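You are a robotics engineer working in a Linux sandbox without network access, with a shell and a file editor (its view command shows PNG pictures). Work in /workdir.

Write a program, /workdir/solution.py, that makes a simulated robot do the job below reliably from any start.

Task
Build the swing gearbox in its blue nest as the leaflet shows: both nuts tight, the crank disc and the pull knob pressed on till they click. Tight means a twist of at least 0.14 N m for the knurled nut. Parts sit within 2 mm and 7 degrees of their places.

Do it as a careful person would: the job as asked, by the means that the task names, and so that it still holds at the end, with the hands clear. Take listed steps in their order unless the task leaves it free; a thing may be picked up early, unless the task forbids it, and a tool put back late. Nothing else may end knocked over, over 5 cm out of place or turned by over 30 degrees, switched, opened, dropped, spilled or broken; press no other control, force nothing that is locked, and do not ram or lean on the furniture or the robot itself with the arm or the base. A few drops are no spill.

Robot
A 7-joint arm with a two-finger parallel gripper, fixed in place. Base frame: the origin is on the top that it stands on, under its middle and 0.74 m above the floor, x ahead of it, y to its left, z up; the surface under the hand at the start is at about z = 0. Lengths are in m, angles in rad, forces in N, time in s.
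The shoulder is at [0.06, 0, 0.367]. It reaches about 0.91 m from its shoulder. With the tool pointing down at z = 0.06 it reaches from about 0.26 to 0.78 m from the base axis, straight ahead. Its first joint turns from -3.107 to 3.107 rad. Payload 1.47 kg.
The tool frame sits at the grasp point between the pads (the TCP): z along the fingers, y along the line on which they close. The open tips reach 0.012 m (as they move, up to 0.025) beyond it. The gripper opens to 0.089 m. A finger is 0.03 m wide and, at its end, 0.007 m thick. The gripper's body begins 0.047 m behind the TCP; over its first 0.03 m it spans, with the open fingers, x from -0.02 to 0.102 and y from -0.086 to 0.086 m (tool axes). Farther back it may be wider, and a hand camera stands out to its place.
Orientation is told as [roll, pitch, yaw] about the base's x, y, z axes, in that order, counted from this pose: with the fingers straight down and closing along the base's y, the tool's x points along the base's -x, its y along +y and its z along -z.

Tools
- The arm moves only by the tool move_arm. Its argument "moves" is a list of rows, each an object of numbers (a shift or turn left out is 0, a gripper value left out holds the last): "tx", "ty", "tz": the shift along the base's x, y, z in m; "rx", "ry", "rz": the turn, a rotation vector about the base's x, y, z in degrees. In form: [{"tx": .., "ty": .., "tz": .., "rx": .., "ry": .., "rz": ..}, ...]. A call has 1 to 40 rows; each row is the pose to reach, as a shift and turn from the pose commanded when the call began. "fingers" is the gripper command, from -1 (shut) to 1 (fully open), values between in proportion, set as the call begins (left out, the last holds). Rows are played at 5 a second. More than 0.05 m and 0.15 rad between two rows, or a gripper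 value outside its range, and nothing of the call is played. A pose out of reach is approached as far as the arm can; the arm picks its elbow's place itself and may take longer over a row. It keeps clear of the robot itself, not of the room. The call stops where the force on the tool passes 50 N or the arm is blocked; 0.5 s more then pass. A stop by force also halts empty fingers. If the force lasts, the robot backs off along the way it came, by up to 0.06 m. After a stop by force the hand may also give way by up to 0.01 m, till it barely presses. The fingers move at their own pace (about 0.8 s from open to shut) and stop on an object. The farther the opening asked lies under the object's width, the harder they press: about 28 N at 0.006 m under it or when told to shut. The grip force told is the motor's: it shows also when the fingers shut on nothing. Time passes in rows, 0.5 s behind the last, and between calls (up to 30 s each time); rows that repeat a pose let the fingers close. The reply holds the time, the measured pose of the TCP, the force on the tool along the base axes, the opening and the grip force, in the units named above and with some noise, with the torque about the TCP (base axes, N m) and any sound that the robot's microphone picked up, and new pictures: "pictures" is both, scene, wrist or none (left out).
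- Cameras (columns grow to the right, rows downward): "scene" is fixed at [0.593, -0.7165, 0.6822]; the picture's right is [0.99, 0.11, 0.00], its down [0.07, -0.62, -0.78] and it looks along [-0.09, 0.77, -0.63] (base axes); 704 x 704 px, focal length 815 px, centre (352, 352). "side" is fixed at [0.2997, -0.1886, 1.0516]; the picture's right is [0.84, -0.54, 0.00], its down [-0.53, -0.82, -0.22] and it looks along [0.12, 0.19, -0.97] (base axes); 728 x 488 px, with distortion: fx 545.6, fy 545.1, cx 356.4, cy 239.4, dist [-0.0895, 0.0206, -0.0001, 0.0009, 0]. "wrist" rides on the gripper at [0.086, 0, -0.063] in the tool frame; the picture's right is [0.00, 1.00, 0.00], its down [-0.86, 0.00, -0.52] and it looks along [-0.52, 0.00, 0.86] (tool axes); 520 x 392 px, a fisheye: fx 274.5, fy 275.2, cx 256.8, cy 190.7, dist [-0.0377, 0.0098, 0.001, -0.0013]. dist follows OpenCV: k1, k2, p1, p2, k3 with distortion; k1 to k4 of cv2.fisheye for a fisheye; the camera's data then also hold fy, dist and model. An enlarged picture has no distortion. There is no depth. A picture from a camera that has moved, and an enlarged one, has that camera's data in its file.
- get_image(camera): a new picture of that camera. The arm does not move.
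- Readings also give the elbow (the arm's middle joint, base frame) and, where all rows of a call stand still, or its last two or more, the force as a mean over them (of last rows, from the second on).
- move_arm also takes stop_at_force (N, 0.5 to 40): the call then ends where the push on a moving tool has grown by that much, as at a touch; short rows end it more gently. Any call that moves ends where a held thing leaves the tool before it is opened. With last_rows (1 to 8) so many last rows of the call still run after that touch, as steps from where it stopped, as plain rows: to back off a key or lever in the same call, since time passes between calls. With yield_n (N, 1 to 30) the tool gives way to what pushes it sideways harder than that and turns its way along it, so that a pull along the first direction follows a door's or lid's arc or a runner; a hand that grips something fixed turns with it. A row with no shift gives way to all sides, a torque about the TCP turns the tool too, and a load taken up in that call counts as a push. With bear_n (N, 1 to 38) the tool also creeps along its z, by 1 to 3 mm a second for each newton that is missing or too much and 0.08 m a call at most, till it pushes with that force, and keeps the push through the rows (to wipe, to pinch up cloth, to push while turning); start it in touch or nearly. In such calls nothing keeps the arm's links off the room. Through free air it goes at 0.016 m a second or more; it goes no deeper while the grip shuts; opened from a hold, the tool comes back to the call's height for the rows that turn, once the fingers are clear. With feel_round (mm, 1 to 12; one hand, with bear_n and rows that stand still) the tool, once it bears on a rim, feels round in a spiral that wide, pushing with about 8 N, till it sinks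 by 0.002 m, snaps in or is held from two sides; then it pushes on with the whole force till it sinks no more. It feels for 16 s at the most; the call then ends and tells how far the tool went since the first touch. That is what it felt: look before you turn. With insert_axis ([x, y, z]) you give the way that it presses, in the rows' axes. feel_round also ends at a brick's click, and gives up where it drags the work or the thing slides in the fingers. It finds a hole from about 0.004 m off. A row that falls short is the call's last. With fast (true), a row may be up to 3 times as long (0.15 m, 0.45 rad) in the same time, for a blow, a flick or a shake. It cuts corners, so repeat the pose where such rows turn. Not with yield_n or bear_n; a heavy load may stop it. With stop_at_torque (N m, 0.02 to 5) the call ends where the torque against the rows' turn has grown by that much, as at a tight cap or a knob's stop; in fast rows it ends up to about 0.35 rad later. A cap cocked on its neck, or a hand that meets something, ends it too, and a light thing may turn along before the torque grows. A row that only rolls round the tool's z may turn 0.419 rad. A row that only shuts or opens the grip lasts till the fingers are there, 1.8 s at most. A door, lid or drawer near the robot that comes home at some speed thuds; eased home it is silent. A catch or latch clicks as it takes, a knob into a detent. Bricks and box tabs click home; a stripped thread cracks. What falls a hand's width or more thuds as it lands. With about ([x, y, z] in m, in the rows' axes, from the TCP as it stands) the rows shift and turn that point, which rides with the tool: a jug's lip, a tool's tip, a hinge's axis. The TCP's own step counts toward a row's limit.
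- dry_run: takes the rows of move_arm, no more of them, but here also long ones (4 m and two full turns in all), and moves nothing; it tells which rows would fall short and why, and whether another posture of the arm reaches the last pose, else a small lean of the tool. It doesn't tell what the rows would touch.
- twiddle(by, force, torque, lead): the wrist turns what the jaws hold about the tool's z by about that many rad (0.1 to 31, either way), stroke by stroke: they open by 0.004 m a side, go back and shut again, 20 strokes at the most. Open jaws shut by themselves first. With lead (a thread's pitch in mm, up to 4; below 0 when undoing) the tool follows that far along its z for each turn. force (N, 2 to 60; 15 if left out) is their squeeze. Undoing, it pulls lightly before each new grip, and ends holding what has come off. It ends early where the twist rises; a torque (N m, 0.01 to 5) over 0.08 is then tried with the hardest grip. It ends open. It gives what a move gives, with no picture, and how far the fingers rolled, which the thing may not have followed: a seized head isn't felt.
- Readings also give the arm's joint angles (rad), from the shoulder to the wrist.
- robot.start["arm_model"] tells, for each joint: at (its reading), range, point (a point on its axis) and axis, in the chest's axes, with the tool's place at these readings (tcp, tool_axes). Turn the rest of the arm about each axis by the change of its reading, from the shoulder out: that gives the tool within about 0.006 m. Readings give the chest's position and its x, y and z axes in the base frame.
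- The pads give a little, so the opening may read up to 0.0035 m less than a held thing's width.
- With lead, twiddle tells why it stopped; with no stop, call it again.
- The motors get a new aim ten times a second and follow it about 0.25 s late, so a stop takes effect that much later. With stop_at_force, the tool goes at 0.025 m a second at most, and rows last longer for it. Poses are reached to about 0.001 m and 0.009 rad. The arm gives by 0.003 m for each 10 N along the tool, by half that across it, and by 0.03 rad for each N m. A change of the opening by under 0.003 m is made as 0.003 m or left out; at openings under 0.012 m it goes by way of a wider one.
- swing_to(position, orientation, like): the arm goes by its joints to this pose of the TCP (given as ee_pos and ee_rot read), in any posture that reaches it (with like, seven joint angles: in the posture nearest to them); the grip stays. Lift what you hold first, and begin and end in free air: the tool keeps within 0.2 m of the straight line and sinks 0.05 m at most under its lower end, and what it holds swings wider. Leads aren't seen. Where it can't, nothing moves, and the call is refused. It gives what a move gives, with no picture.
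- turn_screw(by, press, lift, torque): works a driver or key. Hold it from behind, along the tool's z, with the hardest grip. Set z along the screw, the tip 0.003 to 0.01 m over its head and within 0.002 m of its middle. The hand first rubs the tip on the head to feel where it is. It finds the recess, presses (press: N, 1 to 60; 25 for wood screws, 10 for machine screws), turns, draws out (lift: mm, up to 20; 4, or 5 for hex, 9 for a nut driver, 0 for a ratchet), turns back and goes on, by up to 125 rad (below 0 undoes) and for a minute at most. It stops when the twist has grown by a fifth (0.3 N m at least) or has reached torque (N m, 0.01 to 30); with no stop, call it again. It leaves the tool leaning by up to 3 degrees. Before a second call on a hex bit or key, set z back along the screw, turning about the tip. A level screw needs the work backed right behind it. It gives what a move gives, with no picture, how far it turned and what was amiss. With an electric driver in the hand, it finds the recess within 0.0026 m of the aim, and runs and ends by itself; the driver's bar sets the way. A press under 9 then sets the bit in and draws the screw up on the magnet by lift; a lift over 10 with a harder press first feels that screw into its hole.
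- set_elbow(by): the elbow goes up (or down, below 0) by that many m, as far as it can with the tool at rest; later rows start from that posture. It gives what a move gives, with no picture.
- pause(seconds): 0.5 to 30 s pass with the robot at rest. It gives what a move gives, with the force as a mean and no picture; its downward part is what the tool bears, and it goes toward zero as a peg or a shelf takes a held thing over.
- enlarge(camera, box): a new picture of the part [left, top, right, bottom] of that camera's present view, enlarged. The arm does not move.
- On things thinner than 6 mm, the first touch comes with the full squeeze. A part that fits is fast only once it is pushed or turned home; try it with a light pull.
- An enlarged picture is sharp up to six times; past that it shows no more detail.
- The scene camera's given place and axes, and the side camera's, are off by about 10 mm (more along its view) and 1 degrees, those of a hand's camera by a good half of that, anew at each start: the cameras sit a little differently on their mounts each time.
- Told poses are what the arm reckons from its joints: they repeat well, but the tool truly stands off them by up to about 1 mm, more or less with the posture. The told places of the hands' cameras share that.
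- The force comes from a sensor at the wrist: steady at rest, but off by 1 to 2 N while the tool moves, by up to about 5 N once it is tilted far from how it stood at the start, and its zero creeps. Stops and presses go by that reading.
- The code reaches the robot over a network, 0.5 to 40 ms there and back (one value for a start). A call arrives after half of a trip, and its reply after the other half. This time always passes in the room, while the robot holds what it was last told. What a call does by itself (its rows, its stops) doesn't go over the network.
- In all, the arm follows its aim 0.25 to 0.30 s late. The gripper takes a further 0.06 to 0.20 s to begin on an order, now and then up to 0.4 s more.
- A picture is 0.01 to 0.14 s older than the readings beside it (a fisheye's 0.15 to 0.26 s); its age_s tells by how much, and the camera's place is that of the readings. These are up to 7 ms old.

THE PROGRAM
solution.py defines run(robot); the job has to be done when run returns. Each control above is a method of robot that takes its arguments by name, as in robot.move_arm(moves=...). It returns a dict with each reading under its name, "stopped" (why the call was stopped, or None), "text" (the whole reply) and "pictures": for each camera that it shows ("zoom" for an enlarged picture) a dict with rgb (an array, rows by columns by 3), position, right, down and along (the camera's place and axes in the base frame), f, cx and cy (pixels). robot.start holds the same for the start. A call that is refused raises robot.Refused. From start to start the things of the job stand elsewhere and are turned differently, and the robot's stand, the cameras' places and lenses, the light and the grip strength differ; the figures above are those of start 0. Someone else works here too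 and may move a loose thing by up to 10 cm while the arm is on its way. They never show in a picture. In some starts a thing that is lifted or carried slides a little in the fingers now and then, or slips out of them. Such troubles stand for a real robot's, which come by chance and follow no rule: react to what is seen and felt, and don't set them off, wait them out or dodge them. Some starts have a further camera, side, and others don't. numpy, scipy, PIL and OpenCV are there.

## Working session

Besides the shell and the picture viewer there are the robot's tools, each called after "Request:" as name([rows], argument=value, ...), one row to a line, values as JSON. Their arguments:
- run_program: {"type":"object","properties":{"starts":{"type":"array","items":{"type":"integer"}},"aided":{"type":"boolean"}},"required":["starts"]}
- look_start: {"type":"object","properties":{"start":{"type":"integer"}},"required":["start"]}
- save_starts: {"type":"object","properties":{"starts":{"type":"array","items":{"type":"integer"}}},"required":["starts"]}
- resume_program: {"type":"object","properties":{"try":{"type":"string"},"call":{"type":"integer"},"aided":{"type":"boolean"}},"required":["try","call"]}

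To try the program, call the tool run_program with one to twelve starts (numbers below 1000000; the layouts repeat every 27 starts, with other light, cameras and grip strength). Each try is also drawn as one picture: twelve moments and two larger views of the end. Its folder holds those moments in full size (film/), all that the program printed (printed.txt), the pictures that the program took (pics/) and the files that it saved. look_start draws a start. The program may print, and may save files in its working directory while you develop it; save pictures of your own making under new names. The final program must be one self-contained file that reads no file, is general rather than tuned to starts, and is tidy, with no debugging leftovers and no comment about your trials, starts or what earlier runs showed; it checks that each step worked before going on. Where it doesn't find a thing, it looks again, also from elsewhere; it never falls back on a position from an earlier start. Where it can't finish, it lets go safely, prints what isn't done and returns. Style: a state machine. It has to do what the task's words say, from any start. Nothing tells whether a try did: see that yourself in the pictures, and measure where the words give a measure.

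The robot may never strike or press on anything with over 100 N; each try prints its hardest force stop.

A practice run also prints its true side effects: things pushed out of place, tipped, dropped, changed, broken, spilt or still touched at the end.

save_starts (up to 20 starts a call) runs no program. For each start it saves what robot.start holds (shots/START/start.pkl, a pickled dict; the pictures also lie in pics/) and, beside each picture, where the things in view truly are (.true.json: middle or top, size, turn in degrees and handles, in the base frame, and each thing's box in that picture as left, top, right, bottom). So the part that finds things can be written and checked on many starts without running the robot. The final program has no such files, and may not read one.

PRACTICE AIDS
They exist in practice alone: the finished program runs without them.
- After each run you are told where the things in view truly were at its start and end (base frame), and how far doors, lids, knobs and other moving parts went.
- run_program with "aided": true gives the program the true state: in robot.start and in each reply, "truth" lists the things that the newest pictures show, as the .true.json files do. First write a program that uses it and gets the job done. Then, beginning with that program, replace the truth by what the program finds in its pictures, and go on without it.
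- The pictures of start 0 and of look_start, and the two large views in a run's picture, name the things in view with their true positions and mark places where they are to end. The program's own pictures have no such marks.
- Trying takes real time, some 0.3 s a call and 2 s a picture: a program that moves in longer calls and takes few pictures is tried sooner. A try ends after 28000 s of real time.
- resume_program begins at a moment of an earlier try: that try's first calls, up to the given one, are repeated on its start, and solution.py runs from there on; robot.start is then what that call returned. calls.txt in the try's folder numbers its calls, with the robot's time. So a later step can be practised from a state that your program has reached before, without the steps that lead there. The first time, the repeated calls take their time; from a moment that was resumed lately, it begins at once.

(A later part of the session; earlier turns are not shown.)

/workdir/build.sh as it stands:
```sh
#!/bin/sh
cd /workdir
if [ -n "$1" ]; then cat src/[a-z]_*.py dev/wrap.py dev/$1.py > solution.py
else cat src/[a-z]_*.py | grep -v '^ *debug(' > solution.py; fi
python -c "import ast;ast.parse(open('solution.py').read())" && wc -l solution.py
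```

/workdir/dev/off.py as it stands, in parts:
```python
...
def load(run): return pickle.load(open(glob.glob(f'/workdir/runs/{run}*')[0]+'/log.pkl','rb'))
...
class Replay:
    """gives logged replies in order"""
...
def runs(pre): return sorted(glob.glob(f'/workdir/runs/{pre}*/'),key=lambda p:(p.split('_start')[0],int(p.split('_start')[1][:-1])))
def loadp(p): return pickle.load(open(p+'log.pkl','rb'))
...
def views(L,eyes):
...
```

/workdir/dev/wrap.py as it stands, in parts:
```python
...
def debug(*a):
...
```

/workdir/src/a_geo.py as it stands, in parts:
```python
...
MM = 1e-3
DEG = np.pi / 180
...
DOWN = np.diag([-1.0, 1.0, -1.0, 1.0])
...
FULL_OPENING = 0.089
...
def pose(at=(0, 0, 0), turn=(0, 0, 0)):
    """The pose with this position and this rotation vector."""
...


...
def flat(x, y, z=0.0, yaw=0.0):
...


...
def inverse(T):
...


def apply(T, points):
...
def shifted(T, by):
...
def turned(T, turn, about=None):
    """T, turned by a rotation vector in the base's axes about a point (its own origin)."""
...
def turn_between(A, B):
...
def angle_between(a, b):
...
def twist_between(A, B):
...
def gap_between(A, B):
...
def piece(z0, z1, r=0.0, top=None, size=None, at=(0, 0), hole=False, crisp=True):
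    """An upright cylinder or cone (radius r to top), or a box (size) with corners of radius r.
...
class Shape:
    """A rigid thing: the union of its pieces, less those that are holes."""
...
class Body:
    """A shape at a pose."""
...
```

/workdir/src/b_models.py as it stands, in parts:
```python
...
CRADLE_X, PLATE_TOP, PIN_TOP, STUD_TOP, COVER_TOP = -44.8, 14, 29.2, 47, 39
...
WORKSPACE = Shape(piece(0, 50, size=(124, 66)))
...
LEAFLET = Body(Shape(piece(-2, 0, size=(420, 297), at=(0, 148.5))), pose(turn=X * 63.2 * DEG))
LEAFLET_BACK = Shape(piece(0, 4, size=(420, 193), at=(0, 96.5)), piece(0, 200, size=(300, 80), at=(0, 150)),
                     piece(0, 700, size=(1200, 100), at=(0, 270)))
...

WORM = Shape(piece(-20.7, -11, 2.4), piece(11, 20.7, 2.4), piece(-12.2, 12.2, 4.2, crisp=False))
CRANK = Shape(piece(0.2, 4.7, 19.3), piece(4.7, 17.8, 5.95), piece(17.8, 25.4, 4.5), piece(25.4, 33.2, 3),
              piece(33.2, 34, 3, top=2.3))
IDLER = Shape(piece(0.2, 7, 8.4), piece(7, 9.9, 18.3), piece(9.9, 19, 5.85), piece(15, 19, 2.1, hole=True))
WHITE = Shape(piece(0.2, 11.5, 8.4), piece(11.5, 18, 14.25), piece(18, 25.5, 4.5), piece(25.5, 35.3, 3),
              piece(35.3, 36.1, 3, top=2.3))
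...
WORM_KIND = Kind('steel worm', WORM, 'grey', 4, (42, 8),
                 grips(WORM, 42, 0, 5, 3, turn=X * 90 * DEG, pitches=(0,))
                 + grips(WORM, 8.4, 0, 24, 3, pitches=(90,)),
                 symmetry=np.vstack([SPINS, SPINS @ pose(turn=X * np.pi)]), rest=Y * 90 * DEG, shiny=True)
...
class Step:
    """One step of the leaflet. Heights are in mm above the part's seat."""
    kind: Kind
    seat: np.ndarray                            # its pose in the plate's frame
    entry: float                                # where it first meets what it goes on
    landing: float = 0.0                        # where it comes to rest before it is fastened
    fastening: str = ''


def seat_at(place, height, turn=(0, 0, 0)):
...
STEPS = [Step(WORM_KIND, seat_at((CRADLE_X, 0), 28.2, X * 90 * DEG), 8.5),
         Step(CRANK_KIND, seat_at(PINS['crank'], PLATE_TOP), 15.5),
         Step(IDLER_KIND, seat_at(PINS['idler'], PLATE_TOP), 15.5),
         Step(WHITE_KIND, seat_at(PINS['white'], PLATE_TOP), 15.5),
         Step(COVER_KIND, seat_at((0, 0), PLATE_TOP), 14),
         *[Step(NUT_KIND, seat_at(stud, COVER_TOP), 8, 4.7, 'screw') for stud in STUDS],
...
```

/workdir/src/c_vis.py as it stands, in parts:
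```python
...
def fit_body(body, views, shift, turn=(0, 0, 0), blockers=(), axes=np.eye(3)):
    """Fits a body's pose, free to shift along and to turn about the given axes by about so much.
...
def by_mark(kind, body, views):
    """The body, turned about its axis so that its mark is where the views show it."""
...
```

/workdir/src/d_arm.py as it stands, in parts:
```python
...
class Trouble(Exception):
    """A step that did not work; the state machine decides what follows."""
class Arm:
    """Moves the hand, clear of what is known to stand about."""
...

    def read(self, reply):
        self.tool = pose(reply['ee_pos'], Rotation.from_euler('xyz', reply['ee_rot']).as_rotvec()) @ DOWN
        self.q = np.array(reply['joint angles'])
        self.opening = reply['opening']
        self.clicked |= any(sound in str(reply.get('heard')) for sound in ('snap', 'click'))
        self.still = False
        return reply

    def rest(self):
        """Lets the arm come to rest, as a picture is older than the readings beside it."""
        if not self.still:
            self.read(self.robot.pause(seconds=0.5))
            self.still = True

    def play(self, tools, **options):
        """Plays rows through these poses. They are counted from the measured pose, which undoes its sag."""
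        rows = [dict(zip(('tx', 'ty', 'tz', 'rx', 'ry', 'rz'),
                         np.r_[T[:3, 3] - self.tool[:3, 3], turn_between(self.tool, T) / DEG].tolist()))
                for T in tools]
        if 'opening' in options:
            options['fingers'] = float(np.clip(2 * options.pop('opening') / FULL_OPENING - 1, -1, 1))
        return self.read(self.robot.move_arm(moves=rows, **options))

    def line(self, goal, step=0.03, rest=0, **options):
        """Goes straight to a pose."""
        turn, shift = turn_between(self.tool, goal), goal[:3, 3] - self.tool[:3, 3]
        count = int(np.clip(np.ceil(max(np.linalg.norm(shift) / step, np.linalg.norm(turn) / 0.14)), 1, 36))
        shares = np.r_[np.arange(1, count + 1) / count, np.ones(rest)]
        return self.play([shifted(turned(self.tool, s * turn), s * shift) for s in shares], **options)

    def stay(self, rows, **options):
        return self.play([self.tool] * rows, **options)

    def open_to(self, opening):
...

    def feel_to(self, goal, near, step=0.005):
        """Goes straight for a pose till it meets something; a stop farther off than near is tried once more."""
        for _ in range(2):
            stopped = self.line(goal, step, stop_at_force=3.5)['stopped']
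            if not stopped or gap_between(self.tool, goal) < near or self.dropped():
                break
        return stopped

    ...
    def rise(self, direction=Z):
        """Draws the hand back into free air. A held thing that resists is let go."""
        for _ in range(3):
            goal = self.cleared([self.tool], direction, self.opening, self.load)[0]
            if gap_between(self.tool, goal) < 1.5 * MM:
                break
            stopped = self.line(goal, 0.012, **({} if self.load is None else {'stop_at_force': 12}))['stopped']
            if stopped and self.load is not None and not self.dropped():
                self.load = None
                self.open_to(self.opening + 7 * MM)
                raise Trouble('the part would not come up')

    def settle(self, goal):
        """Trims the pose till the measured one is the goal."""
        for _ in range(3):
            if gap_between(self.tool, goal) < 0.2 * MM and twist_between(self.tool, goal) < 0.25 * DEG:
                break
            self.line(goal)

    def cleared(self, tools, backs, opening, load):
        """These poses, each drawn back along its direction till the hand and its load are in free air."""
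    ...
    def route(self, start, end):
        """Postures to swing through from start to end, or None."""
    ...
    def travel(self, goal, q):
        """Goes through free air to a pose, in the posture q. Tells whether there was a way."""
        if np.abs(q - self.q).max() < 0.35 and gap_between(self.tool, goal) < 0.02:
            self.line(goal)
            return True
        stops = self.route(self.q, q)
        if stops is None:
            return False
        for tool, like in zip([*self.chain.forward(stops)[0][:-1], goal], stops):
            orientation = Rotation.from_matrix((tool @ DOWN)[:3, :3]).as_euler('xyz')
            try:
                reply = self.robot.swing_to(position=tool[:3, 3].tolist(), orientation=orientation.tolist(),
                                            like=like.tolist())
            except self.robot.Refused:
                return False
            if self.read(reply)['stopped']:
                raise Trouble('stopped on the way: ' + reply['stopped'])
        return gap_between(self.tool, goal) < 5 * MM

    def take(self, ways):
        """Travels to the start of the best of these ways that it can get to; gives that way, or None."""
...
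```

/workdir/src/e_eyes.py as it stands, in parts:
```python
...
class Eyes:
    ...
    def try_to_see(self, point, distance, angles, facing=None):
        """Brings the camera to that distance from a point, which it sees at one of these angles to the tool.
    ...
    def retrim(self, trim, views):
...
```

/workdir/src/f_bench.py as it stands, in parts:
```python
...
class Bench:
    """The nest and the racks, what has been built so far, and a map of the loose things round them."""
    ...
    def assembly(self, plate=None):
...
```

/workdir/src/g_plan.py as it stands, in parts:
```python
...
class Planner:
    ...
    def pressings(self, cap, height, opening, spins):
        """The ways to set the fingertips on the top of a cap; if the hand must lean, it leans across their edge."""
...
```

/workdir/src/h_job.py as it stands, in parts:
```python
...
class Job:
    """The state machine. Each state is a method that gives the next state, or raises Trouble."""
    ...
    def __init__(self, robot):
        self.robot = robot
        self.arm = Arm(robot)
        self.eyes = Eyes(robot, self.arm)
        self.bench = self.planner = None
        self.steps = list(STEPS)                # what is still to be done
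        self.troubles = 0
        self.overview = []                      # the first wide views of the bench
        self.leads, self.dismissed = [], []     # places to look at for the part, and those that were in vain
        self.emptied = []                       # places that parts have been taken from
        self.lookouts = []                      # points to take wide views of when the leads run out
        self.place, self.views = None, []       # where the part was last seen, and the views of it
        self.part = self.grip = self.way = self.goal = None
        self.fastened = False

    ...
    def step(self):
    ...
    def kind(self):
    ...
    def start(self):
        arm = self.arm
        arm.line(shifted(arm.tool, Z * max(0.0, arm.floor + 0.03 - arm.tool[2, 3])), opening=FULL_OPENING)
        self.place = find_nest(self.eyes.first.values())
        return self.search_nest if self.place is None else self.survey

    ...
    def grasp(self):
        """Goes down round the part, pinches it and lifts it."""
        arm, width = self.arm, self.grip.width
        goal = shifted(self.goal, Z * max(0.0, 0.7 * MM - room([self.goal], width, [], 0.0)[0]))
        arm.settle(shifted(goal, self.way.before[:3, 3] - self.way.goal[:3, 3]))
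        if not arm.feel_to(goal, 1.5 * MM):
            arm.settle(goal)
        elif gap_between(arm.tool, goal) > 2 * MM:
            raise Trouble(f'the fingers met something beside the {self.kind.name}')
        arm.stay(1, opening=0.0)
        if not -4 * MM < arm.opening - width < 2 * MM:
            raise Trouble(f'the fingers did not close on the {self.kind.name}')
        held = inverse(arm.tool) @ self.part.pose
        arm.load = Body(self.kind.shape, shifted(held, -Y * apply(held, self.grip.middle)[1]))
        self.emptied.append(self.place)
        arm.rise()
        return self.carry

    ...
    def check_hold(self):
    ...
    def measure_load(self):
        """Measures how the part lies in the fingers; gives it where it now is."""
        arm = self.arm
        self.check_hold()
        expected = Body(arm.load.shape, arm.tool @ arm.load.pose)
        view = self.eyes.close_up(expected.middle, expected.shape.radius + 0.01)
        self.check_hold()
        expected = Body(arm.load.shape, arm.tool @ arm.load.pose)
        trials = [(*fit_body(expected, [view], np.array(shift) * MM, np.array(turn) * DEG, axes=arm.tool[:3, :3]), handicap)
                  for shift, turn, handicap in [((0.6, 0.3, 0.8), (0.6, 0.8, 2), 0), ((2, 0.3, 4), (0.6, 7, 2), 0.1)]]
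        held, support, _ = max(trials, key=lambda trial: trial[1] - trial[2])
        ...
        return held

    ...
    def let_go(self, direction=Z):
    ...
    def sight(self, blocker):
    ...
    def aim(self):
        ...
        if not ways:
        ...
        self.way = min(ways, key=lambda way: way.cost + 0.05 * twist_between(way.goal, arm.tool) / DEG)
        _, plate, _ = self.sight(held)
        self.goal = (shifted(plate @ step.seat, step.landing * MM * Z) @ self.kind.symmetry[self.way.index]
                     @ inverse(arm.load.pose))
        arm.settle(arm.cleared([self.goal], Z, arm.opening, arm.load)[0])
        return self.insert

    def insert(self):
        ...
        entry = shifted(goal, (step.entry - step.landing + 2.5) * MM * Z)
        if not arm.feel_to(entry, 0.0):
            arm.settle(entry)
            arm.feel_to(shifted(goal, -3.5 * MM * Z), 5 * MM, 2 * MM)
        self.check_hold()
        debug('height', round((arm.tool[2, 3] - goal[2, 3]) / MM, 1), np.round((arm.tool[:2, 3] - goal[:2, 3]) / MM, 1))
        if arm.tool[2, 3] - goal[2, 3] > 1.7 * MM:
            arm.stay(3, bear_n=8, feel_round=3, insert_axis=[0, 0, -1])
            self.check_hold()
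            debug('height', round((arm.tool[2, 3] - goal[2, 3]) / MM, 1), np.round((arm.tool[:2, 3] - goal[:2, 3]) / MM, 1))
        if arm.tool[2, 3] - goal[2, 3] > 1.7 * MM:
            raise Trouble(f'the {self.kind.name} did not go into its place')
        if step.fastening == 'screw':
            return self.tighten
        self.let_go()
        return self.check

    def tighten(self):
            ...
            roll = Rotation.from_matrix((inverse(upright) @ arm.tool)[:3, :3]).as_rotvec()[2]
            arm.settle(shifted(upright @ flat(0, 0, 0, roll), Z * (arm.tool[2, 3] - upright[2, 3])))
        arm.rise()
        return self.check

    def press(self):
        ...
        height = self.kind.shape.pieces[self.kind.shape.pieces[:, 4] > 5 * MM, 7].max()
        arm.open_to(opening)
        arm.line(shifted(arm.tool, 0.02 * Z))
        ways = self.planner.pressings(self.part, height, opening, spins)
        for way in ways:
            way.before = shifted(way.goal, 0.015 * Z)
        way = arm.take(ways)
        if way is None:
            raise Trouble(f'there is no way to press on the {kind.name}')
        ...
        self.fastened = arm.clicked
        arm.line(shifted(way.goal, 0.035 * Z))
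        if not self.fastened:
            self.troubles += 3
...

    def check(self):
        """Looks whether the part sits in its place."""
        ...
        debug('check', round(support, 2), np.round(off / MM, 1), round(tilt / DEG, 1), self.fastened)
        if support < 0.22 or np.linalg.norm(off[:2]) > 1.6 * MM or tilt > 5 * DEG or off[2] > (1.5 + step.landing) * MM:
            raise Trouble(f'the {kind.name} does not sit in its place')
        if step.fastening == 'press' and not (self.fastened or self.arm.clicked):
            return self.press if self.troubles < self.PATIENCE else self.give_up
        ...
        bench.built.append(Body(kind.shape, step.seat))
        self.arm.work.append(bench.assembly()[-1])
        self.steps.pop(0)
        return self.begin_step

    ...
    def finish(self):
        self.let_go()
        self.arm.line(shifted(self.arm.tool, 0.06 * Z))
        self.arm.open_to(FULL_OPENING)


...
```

View /workdir/view/s.png

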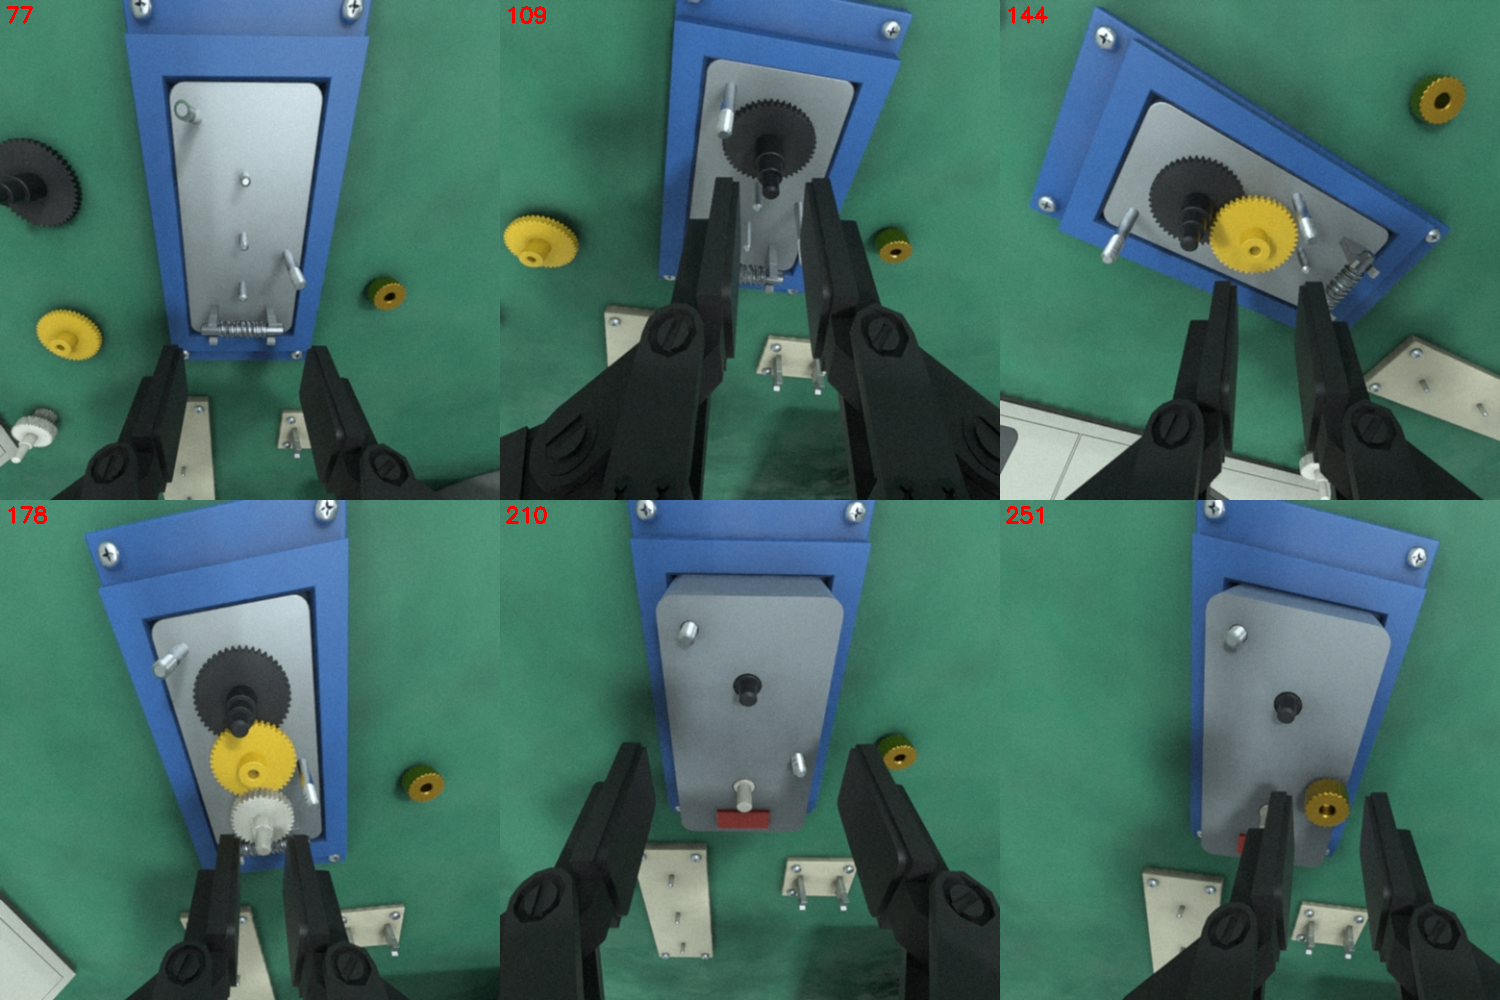

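```bash
cd /workdir && grep -h -B4 -A2 '^height 1[34]' runs/012_start[13]/debug.txt | cut -c1-175; grep -h -B6 -A2 '^height 2.4' runs/012_start1/debug.txt | cut -c1-175; python - <<'E'
import pickle
L=pickle.load(open('/workdir/runs/012_start3/log.pkl','rb'))
for i in (103,104,105,139): print(L[i][2]['text'][:900],'\n')
E
```

```text
  #135 move_1  t152.9 w253 c15 p[0.3325, 0.2592, 0.0779] r[-0.02 -0.03  2.86] F[-0.3, -0.1, 0.0] o0.0089 g28.2   
  #136 move_1  t153.6 w254 c15 p[0.3324, 0.2594, 0.0767] r[-0.01 -0.04  2.87] F[-0.1, 0.4, 0.0] o0.0089 g28.2   
  #137 move_11 {'stop_at_force': 3.5} t154.9 w257 c15 p[0.3323, 0.2596, 0.0743] r[-0.01 -0.04  2.87] F[0.1, 0.0, 0.4] o0.0089 g28.0  stopped in row 4: the force on the tool ch
  #138 move_10 {'stop_at_force': 3.5} t155.9 w259 c15 p[0.3323, 0.2596, 0.0742] r[-0.01 -0.04  2.87] F[0.1, 0.1, 0.4] o0.0089 g28.1  stopped in row 2: the force on the tool ch
height 14.7 [0.  0.4]
  #139 move_3 {'bear_n': 8, 'feel_round': 3, 'insert_axis': [0, 0, -1]} t158.6 w269 c15 p[0.332, 0.2589, 0.0605] r[-0.02 -0.04  2.87] F[-0.3, 0.0, 0.9] o0.0089 g28.3 {'mean fo
height 1.0 [-0.3 -0.3]
--
  #101 move_1  t117.0 w184 c11 p[0.3611, 0.3013, 0.0628] r[ 0.    0.02 -2.97] F[0.2, 0.2, -0.4] o0.0115 g27.5   
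  #102 move_1  t117.7 w185 c11 p[0.3615, 0.3024, 0.0616] r[ 0.    0.02 -2.97] F[0.0, -0.1, -0.1] o0.0115 g28.0   
  #103 move_11 {'stop_at_force': 3.5} t119.1 w188 c11 p[0.3618, 0.3023, 0.0581] r[ 0.    0.02 -2.97] F[-0.1, -0.3, 0.6] o0.0115 g27.8  stopped in row 5: the force on the tool 
  #104 move_9 {'stop_at_force': 3.5} t120.2 w189 c11 p[0.3617, 0.3023, 0.058] r[ 0.    0.02 -2.97] F[-0.3, -0.2, 0.7] o0.0115 g27.4  stopped in row 3: the force on the tool ch
height 13.5 [0.4 0.5]
  #105 move_3 {'bear_n': 8, 'feel_round': 3, 'insert_axis': [0, 0, -1]} t124.5 w201 c11 p[0.3615, 0.301, 0.044] r[ 0.    0.   -2.97] F[-0.1, -0.3, 0.4] o0.0115 g27.8 {'mean fo
height -0.5 [ 0.2 -0.8]
--
  #135 move_1  t154.8 w252 c13 p[0.3302, 0.3117, 0.0677] r[0.05 0.   2.1 ] F[-0.2, 0.1, 0.0] o0.0122 g27.7   
  #136 move_1  t155.6 w254 c13 p[0.3316, 0.3116, 0.0685] r[ 0.05 -0.    2.1 ] F[-0.1, 0.0, 0.0] o0.0122 g27.4   
  #137 move_11 {'stop_at_force': 3.5} t156.9 w256 c13 p[0.3319, 0.3116, 0.0635] r[ 0.05 -0.    2.1 ] F[-0.6, -0.2, 0.3] o0.0119 g27.8  stopped in row 4: the force on the tool 
  #138 move_9 {'stop_at_force': 3.5} t157.9 w259 c13 p[0.3319, 0.3117, 0.0632] r[ 0.05 -0.    2.1 ] F[-0.1, 0.2, -0.1] o0.0119 g27.9  stopped in row 3: the force on the tool c
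height 13.1 [0.7 0.4]
  #139 move_3 {'bear_n': 8, 'feel_round': 3, 'insert_axis': [0, 0, -1]} t176.1 w318 c13 p[0.3302, 0.3124, 0.0493] r[0.05 0.01 2.1 ] F[1.7, 2.8, 5.2] o0.0119 g28.0 {'mean force
height -0.8 [-1.   1.1]
--
  #170 move_1  t210.3 w378 c16 p[0.3089, 0.3023, 0.0768] r[ 0.01 -0.04  2.97] F[0.0, 0.0, 0.0] o0.0086 g27.8   
  #171 move_1  t211.0 w380 c16 p[0.3104, 0.3023, 0.0768] r[-0.   -0.04  2.97] F[0.0, 0.2, 0.0] o0.0086 g28.2   
  #172 move_11 {'stop_at_force': 3.5} t212.2 w382 c16 p[0.3101, 0.3023, 0.0735] r[-0.   -0.04  2.97] F[-0.5, -0.1, 0.3] o0.0086 g27.6  stopped in row 4: the force on the tool 
  #173 move_10 {'stop_at_force': 3.5} t213.2 w385 c16 p[0.3099, 0.3023, 0.0734] r[-0.   -0.04  2.97] F[-0.2, -0.1, 0.6] o0.0086 g27.8  stopped in row 3: the force on the tool 
height 14.7 [0.5 0.1]
  #174 move_3 {'bear_n': 8, 'feel_round': 3, 'insert_axis': [0, 0, -1]} t215.8 w394 c16 p[0.3106, 0.3022, 0.0591] r[ 0.   -0.04  2.97] F[-0.5, 0.0, 0.6] o0.0086 g28.1 {'mean f
height 0.4 [ 1.2 -0. ]
  #235 move_2 {'stop_at_force': 3.5} t392.3 w867 c21 p[0.4068, 0.2718, 0.0785] r[ 0.01  0.01 -2.55] F[0.2, 0.3, -0.4] o0.0165 g27.9   
  #236 move_1  t393.0 w868 c21 p[0.4053, 0.2724, 0.0796] r[ 0.01  0.01 -2.54] F[0.0, 0.2, -0.2] o0.0165 g28.2   
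  #237 move_1  t393.8 w870 c21 p[0.4068, 0.272, 0.0795] r[ 0.02  0.01 -2.55] F[0.0, -0.1, -0.2] o0.0165 g27.5   
  #238 move_1  t394.6 w871 c21 p[0.4056, 0.2721, 0.0794] r[ 0.01  0.01 -2.54] F[-0.4, 0.0, -0.4] o0.0165 g27.9   
  #239 move_5 {'stop_at_force': 3.5} t395.8 w875 c21 p[0.4064, 0.2724, 0.0761] r[ 0.01  0.01 -2.54] F[-0.1, 0.1, 0.2] o0.0165 g27.5  stopped in row 4: the force on the tool ch
  #240 move_4 {'stop_at_force': 3.5} t396.9 w879 c21 p[0.4064, 0.2724, 0.0759] r[ 0.01  0.01 -2.55] F[0.0, 0.3, -0.4] o0.0165 g28.0  stopped in row 3: the force on the tool ch
height 2.4 [0.2 0.3]
  #241 move_3 {'bear_n': 8, 'feel_round': 3, 'insert_axis': [0, 0, -1]} t407.6 w935 c21 p[0.4054, 0.2694, 0.07] r[ 0.01  0.01 -2.54] F[-1.4, -0.9, 0.4] o0.0157 g28.0 {'mean fo
height -3.5 [-0.8 -2.7]
clock: 119.1
ee_pos: [0.3618, 0.3023, 0.0581]
ee_rot: [0.002, 0.018, -2.967]
wrist_force: [-0.1, -0.3, 0.6]
ft_torque: [-0.01, 0.01, 0.0]
opening: 0.0115
gripper_force: 27.8
joint angles: [0.799, 0.445, -0.01, 2.4, -0.024, 0.284, 0.639]
elbow: [0.1809, 0.1239, 0.609]
joints allow a turn about the tool's z of: [3.316, -4.538]
chest position: [0.0001, -0.0001, 0.367]
chest axes: [[1.0, 0.0, 0.0], [0.0, 1.0, 0.0], [0.0, 0.0, 1.0]]
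stopped in row 5: the force on the tool changed by as much as was asked; the commanded pose now lies on the row's line, as far along as the tool got 

clock: 120.2
ee_pos: [0.3617, 0.3023, 0.058]
ee_rot: [0.002, 0.018, -2.967]
wrist_force: [-0.3, -0.2, 0.7]
ft_torque: [-0.01, -0.02, 0.0]
opening: 0.0115
gripper_force: 27.4
joint angles: [0.799, 0.445, -0.01, 2.4, -0.024, 0.284, 0.639]
elbow: [0.1809, 0.1239, 0.609]
joints allow a turn about the tool's z of: [3.316, -4.538]
chest position: [0.0001, -0.0001, 0.367]
chest axes: [[1.0, 0.0, 0.0], [0.0, 1.0, 0.0], [0.0, 0.0, 1.0]]
stopped in row 3: the force on the tool changed by as much as was asked; the commanded pose now lies on the row's line, as far along as the tool got 

clock: 124.5
ee_pos: [0.3615, 0.301, 0.044]
ee_rot: [0.0, 0.005, -2.971]
wrist_force: [-0.1, -0.3, 0.4]
mean force: [-2.13, -1.57, 6.01]
ft_torque: [0.03, 0.02, 0.0]
opening: 0.0115
gripper_force: 27.8
joint angles: [0.78, 0.49, 0.002, 2.386, -0.017, 0.262, 0.628]
elbow: [0.191, 0.1302, 0.6009]
joints allow a turn about the tool's z of: [3.316, -4.538]
the tool went since the first touch: [0.0, -0.0014, -0.0141]
chest position: [0.0001, -0.0001, 0.367]
chest axes: [[1.0, 0.0, 0.0], [0.0, 1.0, 0.0], [0.0, 0.0, 1.0]]
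stopped in row 3: it sank and bears again, or is held from two sides; the commanded pose is now the measured one 

clock: 176.1
ee_pos: [0.3302, 0.3124, 0.0493]
ee_rot: [0.046, 0.01, 2.103]
wrist_force: [1.7, 2.8, 5.2]
mean force: [-0.22, -0.44, 7.05]
ft_torque: [-0.01, -0.12, 0.04]
opening: 0.0119
gripper_force: 28.0
joint angles: [0.874, 0.461, -0.014, 2.393, 0.035, 0.333, 1.868]
elbow: [0.1741, 0.136, 0.606]
joints allow a turn about the tool's z of: [1.92, -5.76]
the tool went since the first touch: [-0.0015, 0.001, -0.0004]
chest position: [0.0001, -0.0001, 0.367]
chest axes: [[1.0, 0.0, 0.0001], [0.0, 1.0, 0.0001], [-0.0001, -0.0001, 1.0]] 
```

```bash
cd /workdir && python - <<'E'
def sub(p,pairs):
    s=open(p).read()
    for a,b in pairs:
        assert s.count(a)==1,(p,a,s.count(a))
        s=s.replace(a,b)
    open(p,'w').write(s)
sub('src/d_arm.py',[
('''    def read(self, reply):
        self.tool = pose(reply['ee_pos'], Rotation.from_euler('xyz', reply['ee_rot']).as_rotvec()) @ DOWN
''','''    def read(self, reply, aimed=None):
        """Takes in a reply. The pose aimed at, which the next rows count from, holds if the tool is about there."""
        self.tool = pose(reply['ee_pos'], Rotation.from_euler('xyz', reply['ee_rot']).as_rotvec()) @ DOWN
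        there = aimed is not None and gap_between(aimed, self.tool) < 1.8 * MM and twist_between(aimed, self.tool) < DEG
        self.aimed = aimed if there else self.tool
'''),
("self.read(self.robot.pause(seconds=0.5))","self.read(self.robot.pause(seconds=0.5), self.aimed)"),
('''        """Plays rows through these poses. They are counted from the measured pose, which undoes its sag."""
        rows = [dict(zip(('tx', 'ty', 'tz', 'rx', 'ry', 'rz'),
                         np.r_[T[:3, 3] - self.tool[:3, 3], turn_between(self.tool, T) / DEG].tolist()))
''','''        """Plays rows through these poses."""
        rows = [dict(zip(('tx', 'ty', 'tz', 'rx', 'ry', 'rz'),
                         np.r_[T[:3, 3] - self.aimed[:3, 3], turn_between(self.aimed, T) / DEG].tolist()))
'''),
("return self.read(self.robot.move_arm(moves=rows, **options))","return self.read(self.robot.move_arm(moves=rows, **options), None if 'bear_n' in options else tools[-1])"),
('''    def line(self, goal, step=0.03, rest=0, **options):
        """Goes straight to a pose."""
        turn, shift = turn_between(self.tool, goal), goal[:3, 3] - self.tool[:3, 3]
        count = int(np.clip(np.ceil(max(np.linalg.norm(shift) / step, np.linalg.norm(turn) / 0.14)), 1, 36))
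        shares = np.r_[np.arange(1, count + 1) / count, np.ones(rest)]
        return self.play([shifted(turned(self.tool, s * turn), s * shift) for s in shares], **options)

    def stay(self, rows, **options):
        return self.play([self.tool] * rows, **options)
''','''    def line(self, goal, step=0.03, **options):
        """Goes straight to a pose. Tells why it was stopped, if it was."""
        start = self.aimed
        turn, shift = turn_between(start, goal), goal[:3, 3] - start[:3, 3]
        count = int(np.clip(np.ceil(max(np.linalg.norm(shift) / step, np.linalg.norm(turn) / 0.14)), 1, 40))
        stopped = self.play([shifted(turned(start, s * turn), s * shift) for s in np.arange(1, count + 1) / count],
                            **options)['stopped']
        if stopped and 'on the row' in stopped:
            share = (self.tool[:3, 3] - start[:3, 3]) @ shift / max(shift @ shift, 1e-9)
            self.aimed = shifted(turned(start, np.clip(share, 0, 1) * turn), share * shift)
        return stopped

    def stay(self, rows, **options):
        return self.play([self.aimed] * rows, **options)
'''),
('''    def feel_to(self, goal, near, step=0.005):
        """Goes straight for a pose till it meets something; a stop farther off than near is tried once more."""
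        for _ in range(2):
            stopped = self.line(goal, step, stop_at_force=3.5)['stopped']
''','''    def feel_to(self, goal, near, step=0.005, forces=(3.5, 3.5)):
        """Goes straight for a pose till it meets something; after a stop farther off than near it tries again."""
        for force in forces:
            stopped = self.line(goal, step, stop_at_force=force)
'''),
('''            goal = self.cleared([self.tool], direction, self.opening, self.load)[0]
            if gap_between(self.tool, goal) < 1.5 * MM:
                break
            stopped = self.line(goal, 0.012, **({} if self.load is None else {'stop_at_force': 12}))['stopped']
''','''            goal = self.cleared([self.aimed], direction, self.opening, self.load)[0]
            if gap_between(self.aimed, goal) < 1.5 * MM:
                break
            stopped = self.line(goal, 0.012, **({} if self.load is None else {'stop_at_force': 12}))
'''),
('''    def settle(self, goal):
        """Trims the pose till the measured one is the goal."""
        for _ in range(3):
            if gap_between(self.tool, goal) < 0.2 * MM and twist_between(self.tool, goal) < 0.25 * DEG:
                break
            self.line(goal)

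''',''),
('''        if np.abs(q - self.q).max() < 0.35 and gap_between(self.tool, goal) < 0.02:
            self.line(goal)
            return True
        stops = self.route(self.q, q)
''','''        near = np.abs(q - self.q).max() < 0.35 and gap_between(self.tool, goal) < 0.02
        stops = np.array([q]) if near else self.route(self.q, q)
'''),
("if self.read(reply)['stopped']:","if self.read(reply, tool)['stopped']:"),
])
sub('src/h_job.py',[
('''        arm.settle(shifted(goal, self.way.before[:3, 3] - self.way.goal[:3, 3]))
        if not arm.feel_to(goal, 1.5 * MM):
            arm.settle(goal)
        elif gap_between(arm.tool, goal) > 2 * MM:
''','''        arm.line(shifted(goal, self.way.before[:3, 3] - self.way.goal[:3, 3]))
        if arm.feel_to(goal, 1.5 * MM) and gap_between(arm.tool, goal) > 2 * MM:
'''),
("[((0.6, 0.3, 0.8), (0.6, 0.8, 2), 0), ((2, 0.3, 4), (0.6, 7, 2), 0.1)]","[((0.6, 0.3, 0.8), (0.15, 0.8, 1), 0), ((2, 0.3, 4), (0.15, 7, 1), 0.1)]"),
('''        _, plate, _ = self.sight(held)
        self.goal = (shifted(plate @ step.seat, step.landing * MM * Z) @ self.kind.symmetry[self.way.index]
                     @ inverse(arm.load.pose))
        arm.settle(arm.cleared([self.goal], Z, arm.opening, arm.load)[0])
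        return self.insert
''','''        _, plate, nest = self.sight(held)
        self.goal, self.centred = [shifted(T @ step.seat, step.landing * MM * Z) @ self.kind.symmetry[self.way.index]
                                   @ inverse(arm.load.pose) for T in (plate, nest)]
        arm.line(arm.cleared([self.goal], Z, arm.opening, arm.load)[0])
        return self.insert
'''),
('''        if not arm.feel_to(entry, 0.0):
            arm.settle(entry)
            arm.feel_to(shifted(goal, -3.5 * MM * Z), 5 * MM, 2 * MM)
        self.check_hold()
        debug('height', round((arm.tool[2, 3] - goal[2, 3]) / MM, 1), np.round((arm.tool[:2, 3] - goal[:2, 3]) / MM, 1))
        if arm.tool[2, 3] - goal[2, 3] > 1.7 * MM:
            arm.stay(3, bear_n=8, feel_round=3, insert_axis=[0, 0, -1])
            self.check_hold()
            debug('height', round((arm.tool[2, 3] - goal[2, 3]) / MM, 1), np.round((arm.tool[:2, 3] - goal[:2, 3]) / MM, 1))
        if arm.tool[2, 3] - goal[2, 3] > 1.7 * MM:
            raise Trouble(f'the {self.kind.name} did not go into its place')
        if step.fastening == 'screw':
            return self.tighten
        self.let_go()
        return self.check
''','''        if gap_between(arm.aimed, entry) > 6 * MM and arm.feel_to(entry, 0.0):
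            raise Trouble(f'the {self.kind.name} met something above its place')
        if step.centring and not arm.feel_to(shifted(goal, 5 * MM * Z), 0.0, 2 * MM, (3.5, 10)):
            goal = self.centred
            arm.line(shifted(goal, 5 * MM * Z), stop_at_force=10)
        arm.feel_to(shifted(goal, -4 * MM * Z), 5 * MM, 2 * MM, (3.5, 10))
        if not self.is_down(goal):
            arm.stay(3, bear_n=8, feel_round=3, insert_axis=[0, 0, -1])
            if not self.is_down(goal):
                raise Trouble(f'the {self.kind.name} did not go into its place')
        arm.work.append(Body(self.kind.shape, shifted(self.bench.plate @ step.seat, step.landing * MM * Z)))
        if step.fastening == 'screw':
            return self.tighten
        self.let_go()
        return self.check

    def is_down(self, goal):
        """Whether the held part is as low as it is with the tool at the goal; it may have slid in the fingers."""
        self.check_hold()
        debug('height', round((self.arm.tool[2, 3] - goal[2, 3]) / MM, 1), np.round((self.arm.tool[:2, 3] - goal[:2, 3]) / MM, 1))
        if self.arm.tool[2, 3] - goal[2, 3] < 1.7 * MM:
            return True
        lowest = shifted(self.bench.plate @ self.step.seat, self.step.landing * MM * Z)[2, 3]
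        return self.measure_load().pose[2, 3] - lowest < 1.2 * MM
'''),
('''            arm.settle(shifted(upright @ flat(0, 0, 0, roll), Z * (arm.tool[2, 3] - upright[2, 3])))
''','''            arm.line(shifted(upright @ flat(0, 0, 0, roll), Z * (arm.tool[2, 3] - upright[2, 3])))
'''),
('''        arm.open_to(opening)
        arm.line(shifted(arm.tool, 0.02 * Z))
        ways = self.planner.pressings(self.part, height, opening, spins)
        for way in ways:
            way.before = shifted(way.goal, 0.015 * Z)
        way = arm.take(ways)
''','''        arm.open_to(opening)
        arm.rise()
        way = arm.take(self.planner.pressings(self.part, height, opening, spins))
'''),
('''        arm.line(shifted(way.goal, 0.035 * Z))
''','''        arm.line(way.before)
        arm.open_to(0.04)
'''),
("off[2] > (1.5 + step.landing) * MM","off[2] > (1.2 + step.landing * (not self.fastened)) * MM"),
('''        self.arm.work.append(bench.assembly()[-1])
''',''),
("self.part = self.grip = self.way = self.goal = None","self.part = self.grip = self.way = self.goal = self.centred = None"),
("arm.line(shifted(arm.tool, Z * max(0.0, arm.floor + 0.03 - arm.tool[2, 3])), opening=FULL_OPENING)","arm.line(shifted(arm.aimed, Z * max(0.0, arm.floor + 0.03 - arm.tool[2, 3])), opening=FULL_OPENING)"),
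("self.arm.line(shifted(self.arm.tool, 0.06 * Z))","self.arm.line(shifted(self.arm.aimed, 0.06 * Z))"),
])
sub('src/b_models.py',[
("    fastening: str = ''\n","    fastening: str = ''\n    centring: bool = False                      # whether it must draw the plate to the nest's middle to clear the rim\n"),
("seat_at((0, 0), PLATE_TOP), 14),","seat_at((0, 0), PLATE_TOP), 14, centring=True),"),
])
E
cat > dev/t_rad.py <<'E'
from dev.cache import *
import re
def setup2(p):
    trim,nest,plate,leaf=pickle.load(open(p+'cal.pkl','rb'))
    L=loadp(p); j=Job(Replay(L)); j.eyes.retrim(trim,[j.eyes.lens]); V={v.i:v for v in views(L,j.eyes)}
    j.arm.furniture=[Body(LEAFLET.shape,leaf@LEAFLET.pose),Body(LEAFLET_BACK,leaf)]; j.arm.work,j.arm.floor=[Body(WORKSPACE,nest)],Arm.CLUTTER
    j.bench=Bench(nest,plate,j.arm.furniture); j.L=L
    return j,V
for p in runs('012'):
    j,V=setup2(p); T=open(p+'debug.txt').read().split('\n'); b=j.bench; b.plate=b.nest.pose
    ids=[int(T[i-2].split()[0][1:]) for i,l in enumerate(T) if l.startswith('check')]
    for st,i in zip(STEPS[:4],ids):
        v=V[i]; k=st.kind
        plate,_=b.sight(v,[Body(k.shape,b.plate@st.seat)]); seat=plate@st.seat; o=[]
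        for dr in (0,-0.2,-0.4):
            P=k.shape.pieces.copy(); w=np.argmax(P[:,4]); P[w,4:6]+=dr*MM
            if k is WORM_KIND: P=k.shape.pieces.copy(); P[0,6]-=dr*MM; P[1,7]+=dr*MM
            f,s=fit_body(Body(Shape(*P),seat),[v],np.array([1,1,2])*MM,np.array([1.5]*3)*DEG,b.assembly(plate))
            o.append(f"{s:.2f} {((f.pose[:3,3]-seat[:3,3])/MM).round(1)}")
        print(k.name[:10],*o,sep=' | ')
        b.built.append(Body(k.shape,st.seat))
E
python -m dev.t_rad
```

```text
steel worm | 0.71 [-0.4  0.  -1.6] | 0.71 [ 0.  -0.3 -0.8] | 0.71 [ 0.4 -0.7 -0.1]
black cran | 0.63 [ 1.5  0.5 -2.1] | 0.63 [ 1.   0.3 -1.3] | 0.62 [ 0.5  0.1 -0.5]
yellow idl | 0.65 [ 0.3  0.6 -1.8] | 0.65 [ 0.2 -0.  -0.7] | 0.64 [ 0.1 -0.6  0.3]
white gear | 0.50 [ 0.6 -0.3 -1.1] | 0.52 [ 0.9 -0.8 -1.4] | 0.50 [ 0.4 -1.  -0.4]
steel worm | 0.60 [ 0.1 -0.1 -1.3] | 0.63 [-2.  -0.2  0.6] | 0.62 [ 0.5 -0.4 -0.6]
black cran | 0.62 [-0.3  0.7 -1.5] | 0.60 [-0.1  0.3 -0.9] | 0.63 [ 0.   0.1 -0.5]
yellow idl | 0.65 [-0.1  1.3 -2.3] | 0.65 [ 0.1  0.8 -1.3] | 0.64 [ 0.3  0.2 -0.3]
white gear | 0.61 [-0.5  0.2 -0.8] | 0.60 [ 0.1 -0.   0. ] | 0.60 [ 0.6 -0.2  0.9]
steel worm | 0.73 [ 0.3  0.1 -2. ] | 0.71 [ 0.9  0.1 -1.2] | 0.70 [ 1.4  0.1 -0.5]
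black cran | 0.62 [-0.3 -0.3 -1. ] | 0.61 [-0.3 -0.3 -0.7] | 0.63 [-0.4 -0.3 -0.6]
yellow idl | 0.66 [-0.5  0.5 -1.8] | 0.66 [-0.1  0.  -0.7] | 0.65 [ 0.2 -0.5  0.2]
white gear | 0.62 [-0.2  0.  -1. ] | 0.62 [ 0.4 -0.1 -0.2] | 0.63 [ 1.  -0.2  0.6]
```

```bash
cd /workdir && cat > dev/sub.py <<'E'
def sub(p,pairs):
    p='/workdir/src/'+p; s=open(p).read()
    for a,b in pairs:
        assert s.count(a)==1,(p,a,s.count(a))
        s=s.replace(a,b)
    open(p,'w').write(s)
E
python - <<'E'
from dev.sub import sub
sub('b_models.py',[("piece(-20.7, -11, 2.4), piece(11, 20.7, 2.4)","piece(-20.4, -11, 2.4), piece(11, 20.4, 2.4)"),
("piece(0.2, 4.7, 19.3)","piece(0.2, 4.7, 18.9)"),("piece(7, 9.9, 18.3)","piece(7, 9.9, 17.95)"),("piece(11.5, 18, 14.25)","piece(11.5, 18, 14.05)")])
s=open('src/h_job.py').read()
a=s.index('    def check(self):'); b=s.index("        if step.fastening == 'press' and not")
s=s[:a]+'''    def sits(self):
        """Whether the part is seen in its place."""
        step, kind, bench = self.step, self.kind, self.bench
        try:
            view, plate, _ = self.sight(Body(kind.shape, bench.plate @ step.seat))
        except Trouble:
            return False
        seat = plate @ step.seat
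        self.part, support = fit_body(by_mark(kind, Body(kind.shape, seat), [view]), [view], np.array([0.4, 0.4, 2]) * MM,
                                      np.array([1.5, 1.5, 1.5]) * DEG, bench.assembly(plate))
        off = self.part.pose[:3, 3] - seat[:3, 3]
        tilt = angle_between(self.part.pose[:3, 2], seat[:3, 2])
        debug('check', round(support, 2), np.round(off / MM, 1), round(tilt / DEG, 1), self.fastened)
        return (support > 0.35 and np.linalg.norm(off[:2]) < 1.6 * MM and tilt < 5 * DEG
                and off[2] < (1.2 + step.landing * (not self.fastened)) * MM)

    def check(self):
        """Looks whether the part sits in its place; in doubt, also from other sides."""
        step, kind, bench = self.step, self.kind, self.bench
        centre, (x, y, _) = apply(bench.plate, step.seat[:3, 3]), bench.plate[:3, :3].T
        if not (self.sits() or any(self.eyes.try_to_see(centre, 0.16, (30, 38), side) and self.sits() for side in (y, x, -x))):
            raise Trouble(f'the {kind.name} does not sit in its place')
'''+s[b:]
s=s.replace("        arm.open_to(0.04)\n","")
open('src/h_job.py','w').write(s)
E
./build.sh r3
```

```text
1756 solution.py
```

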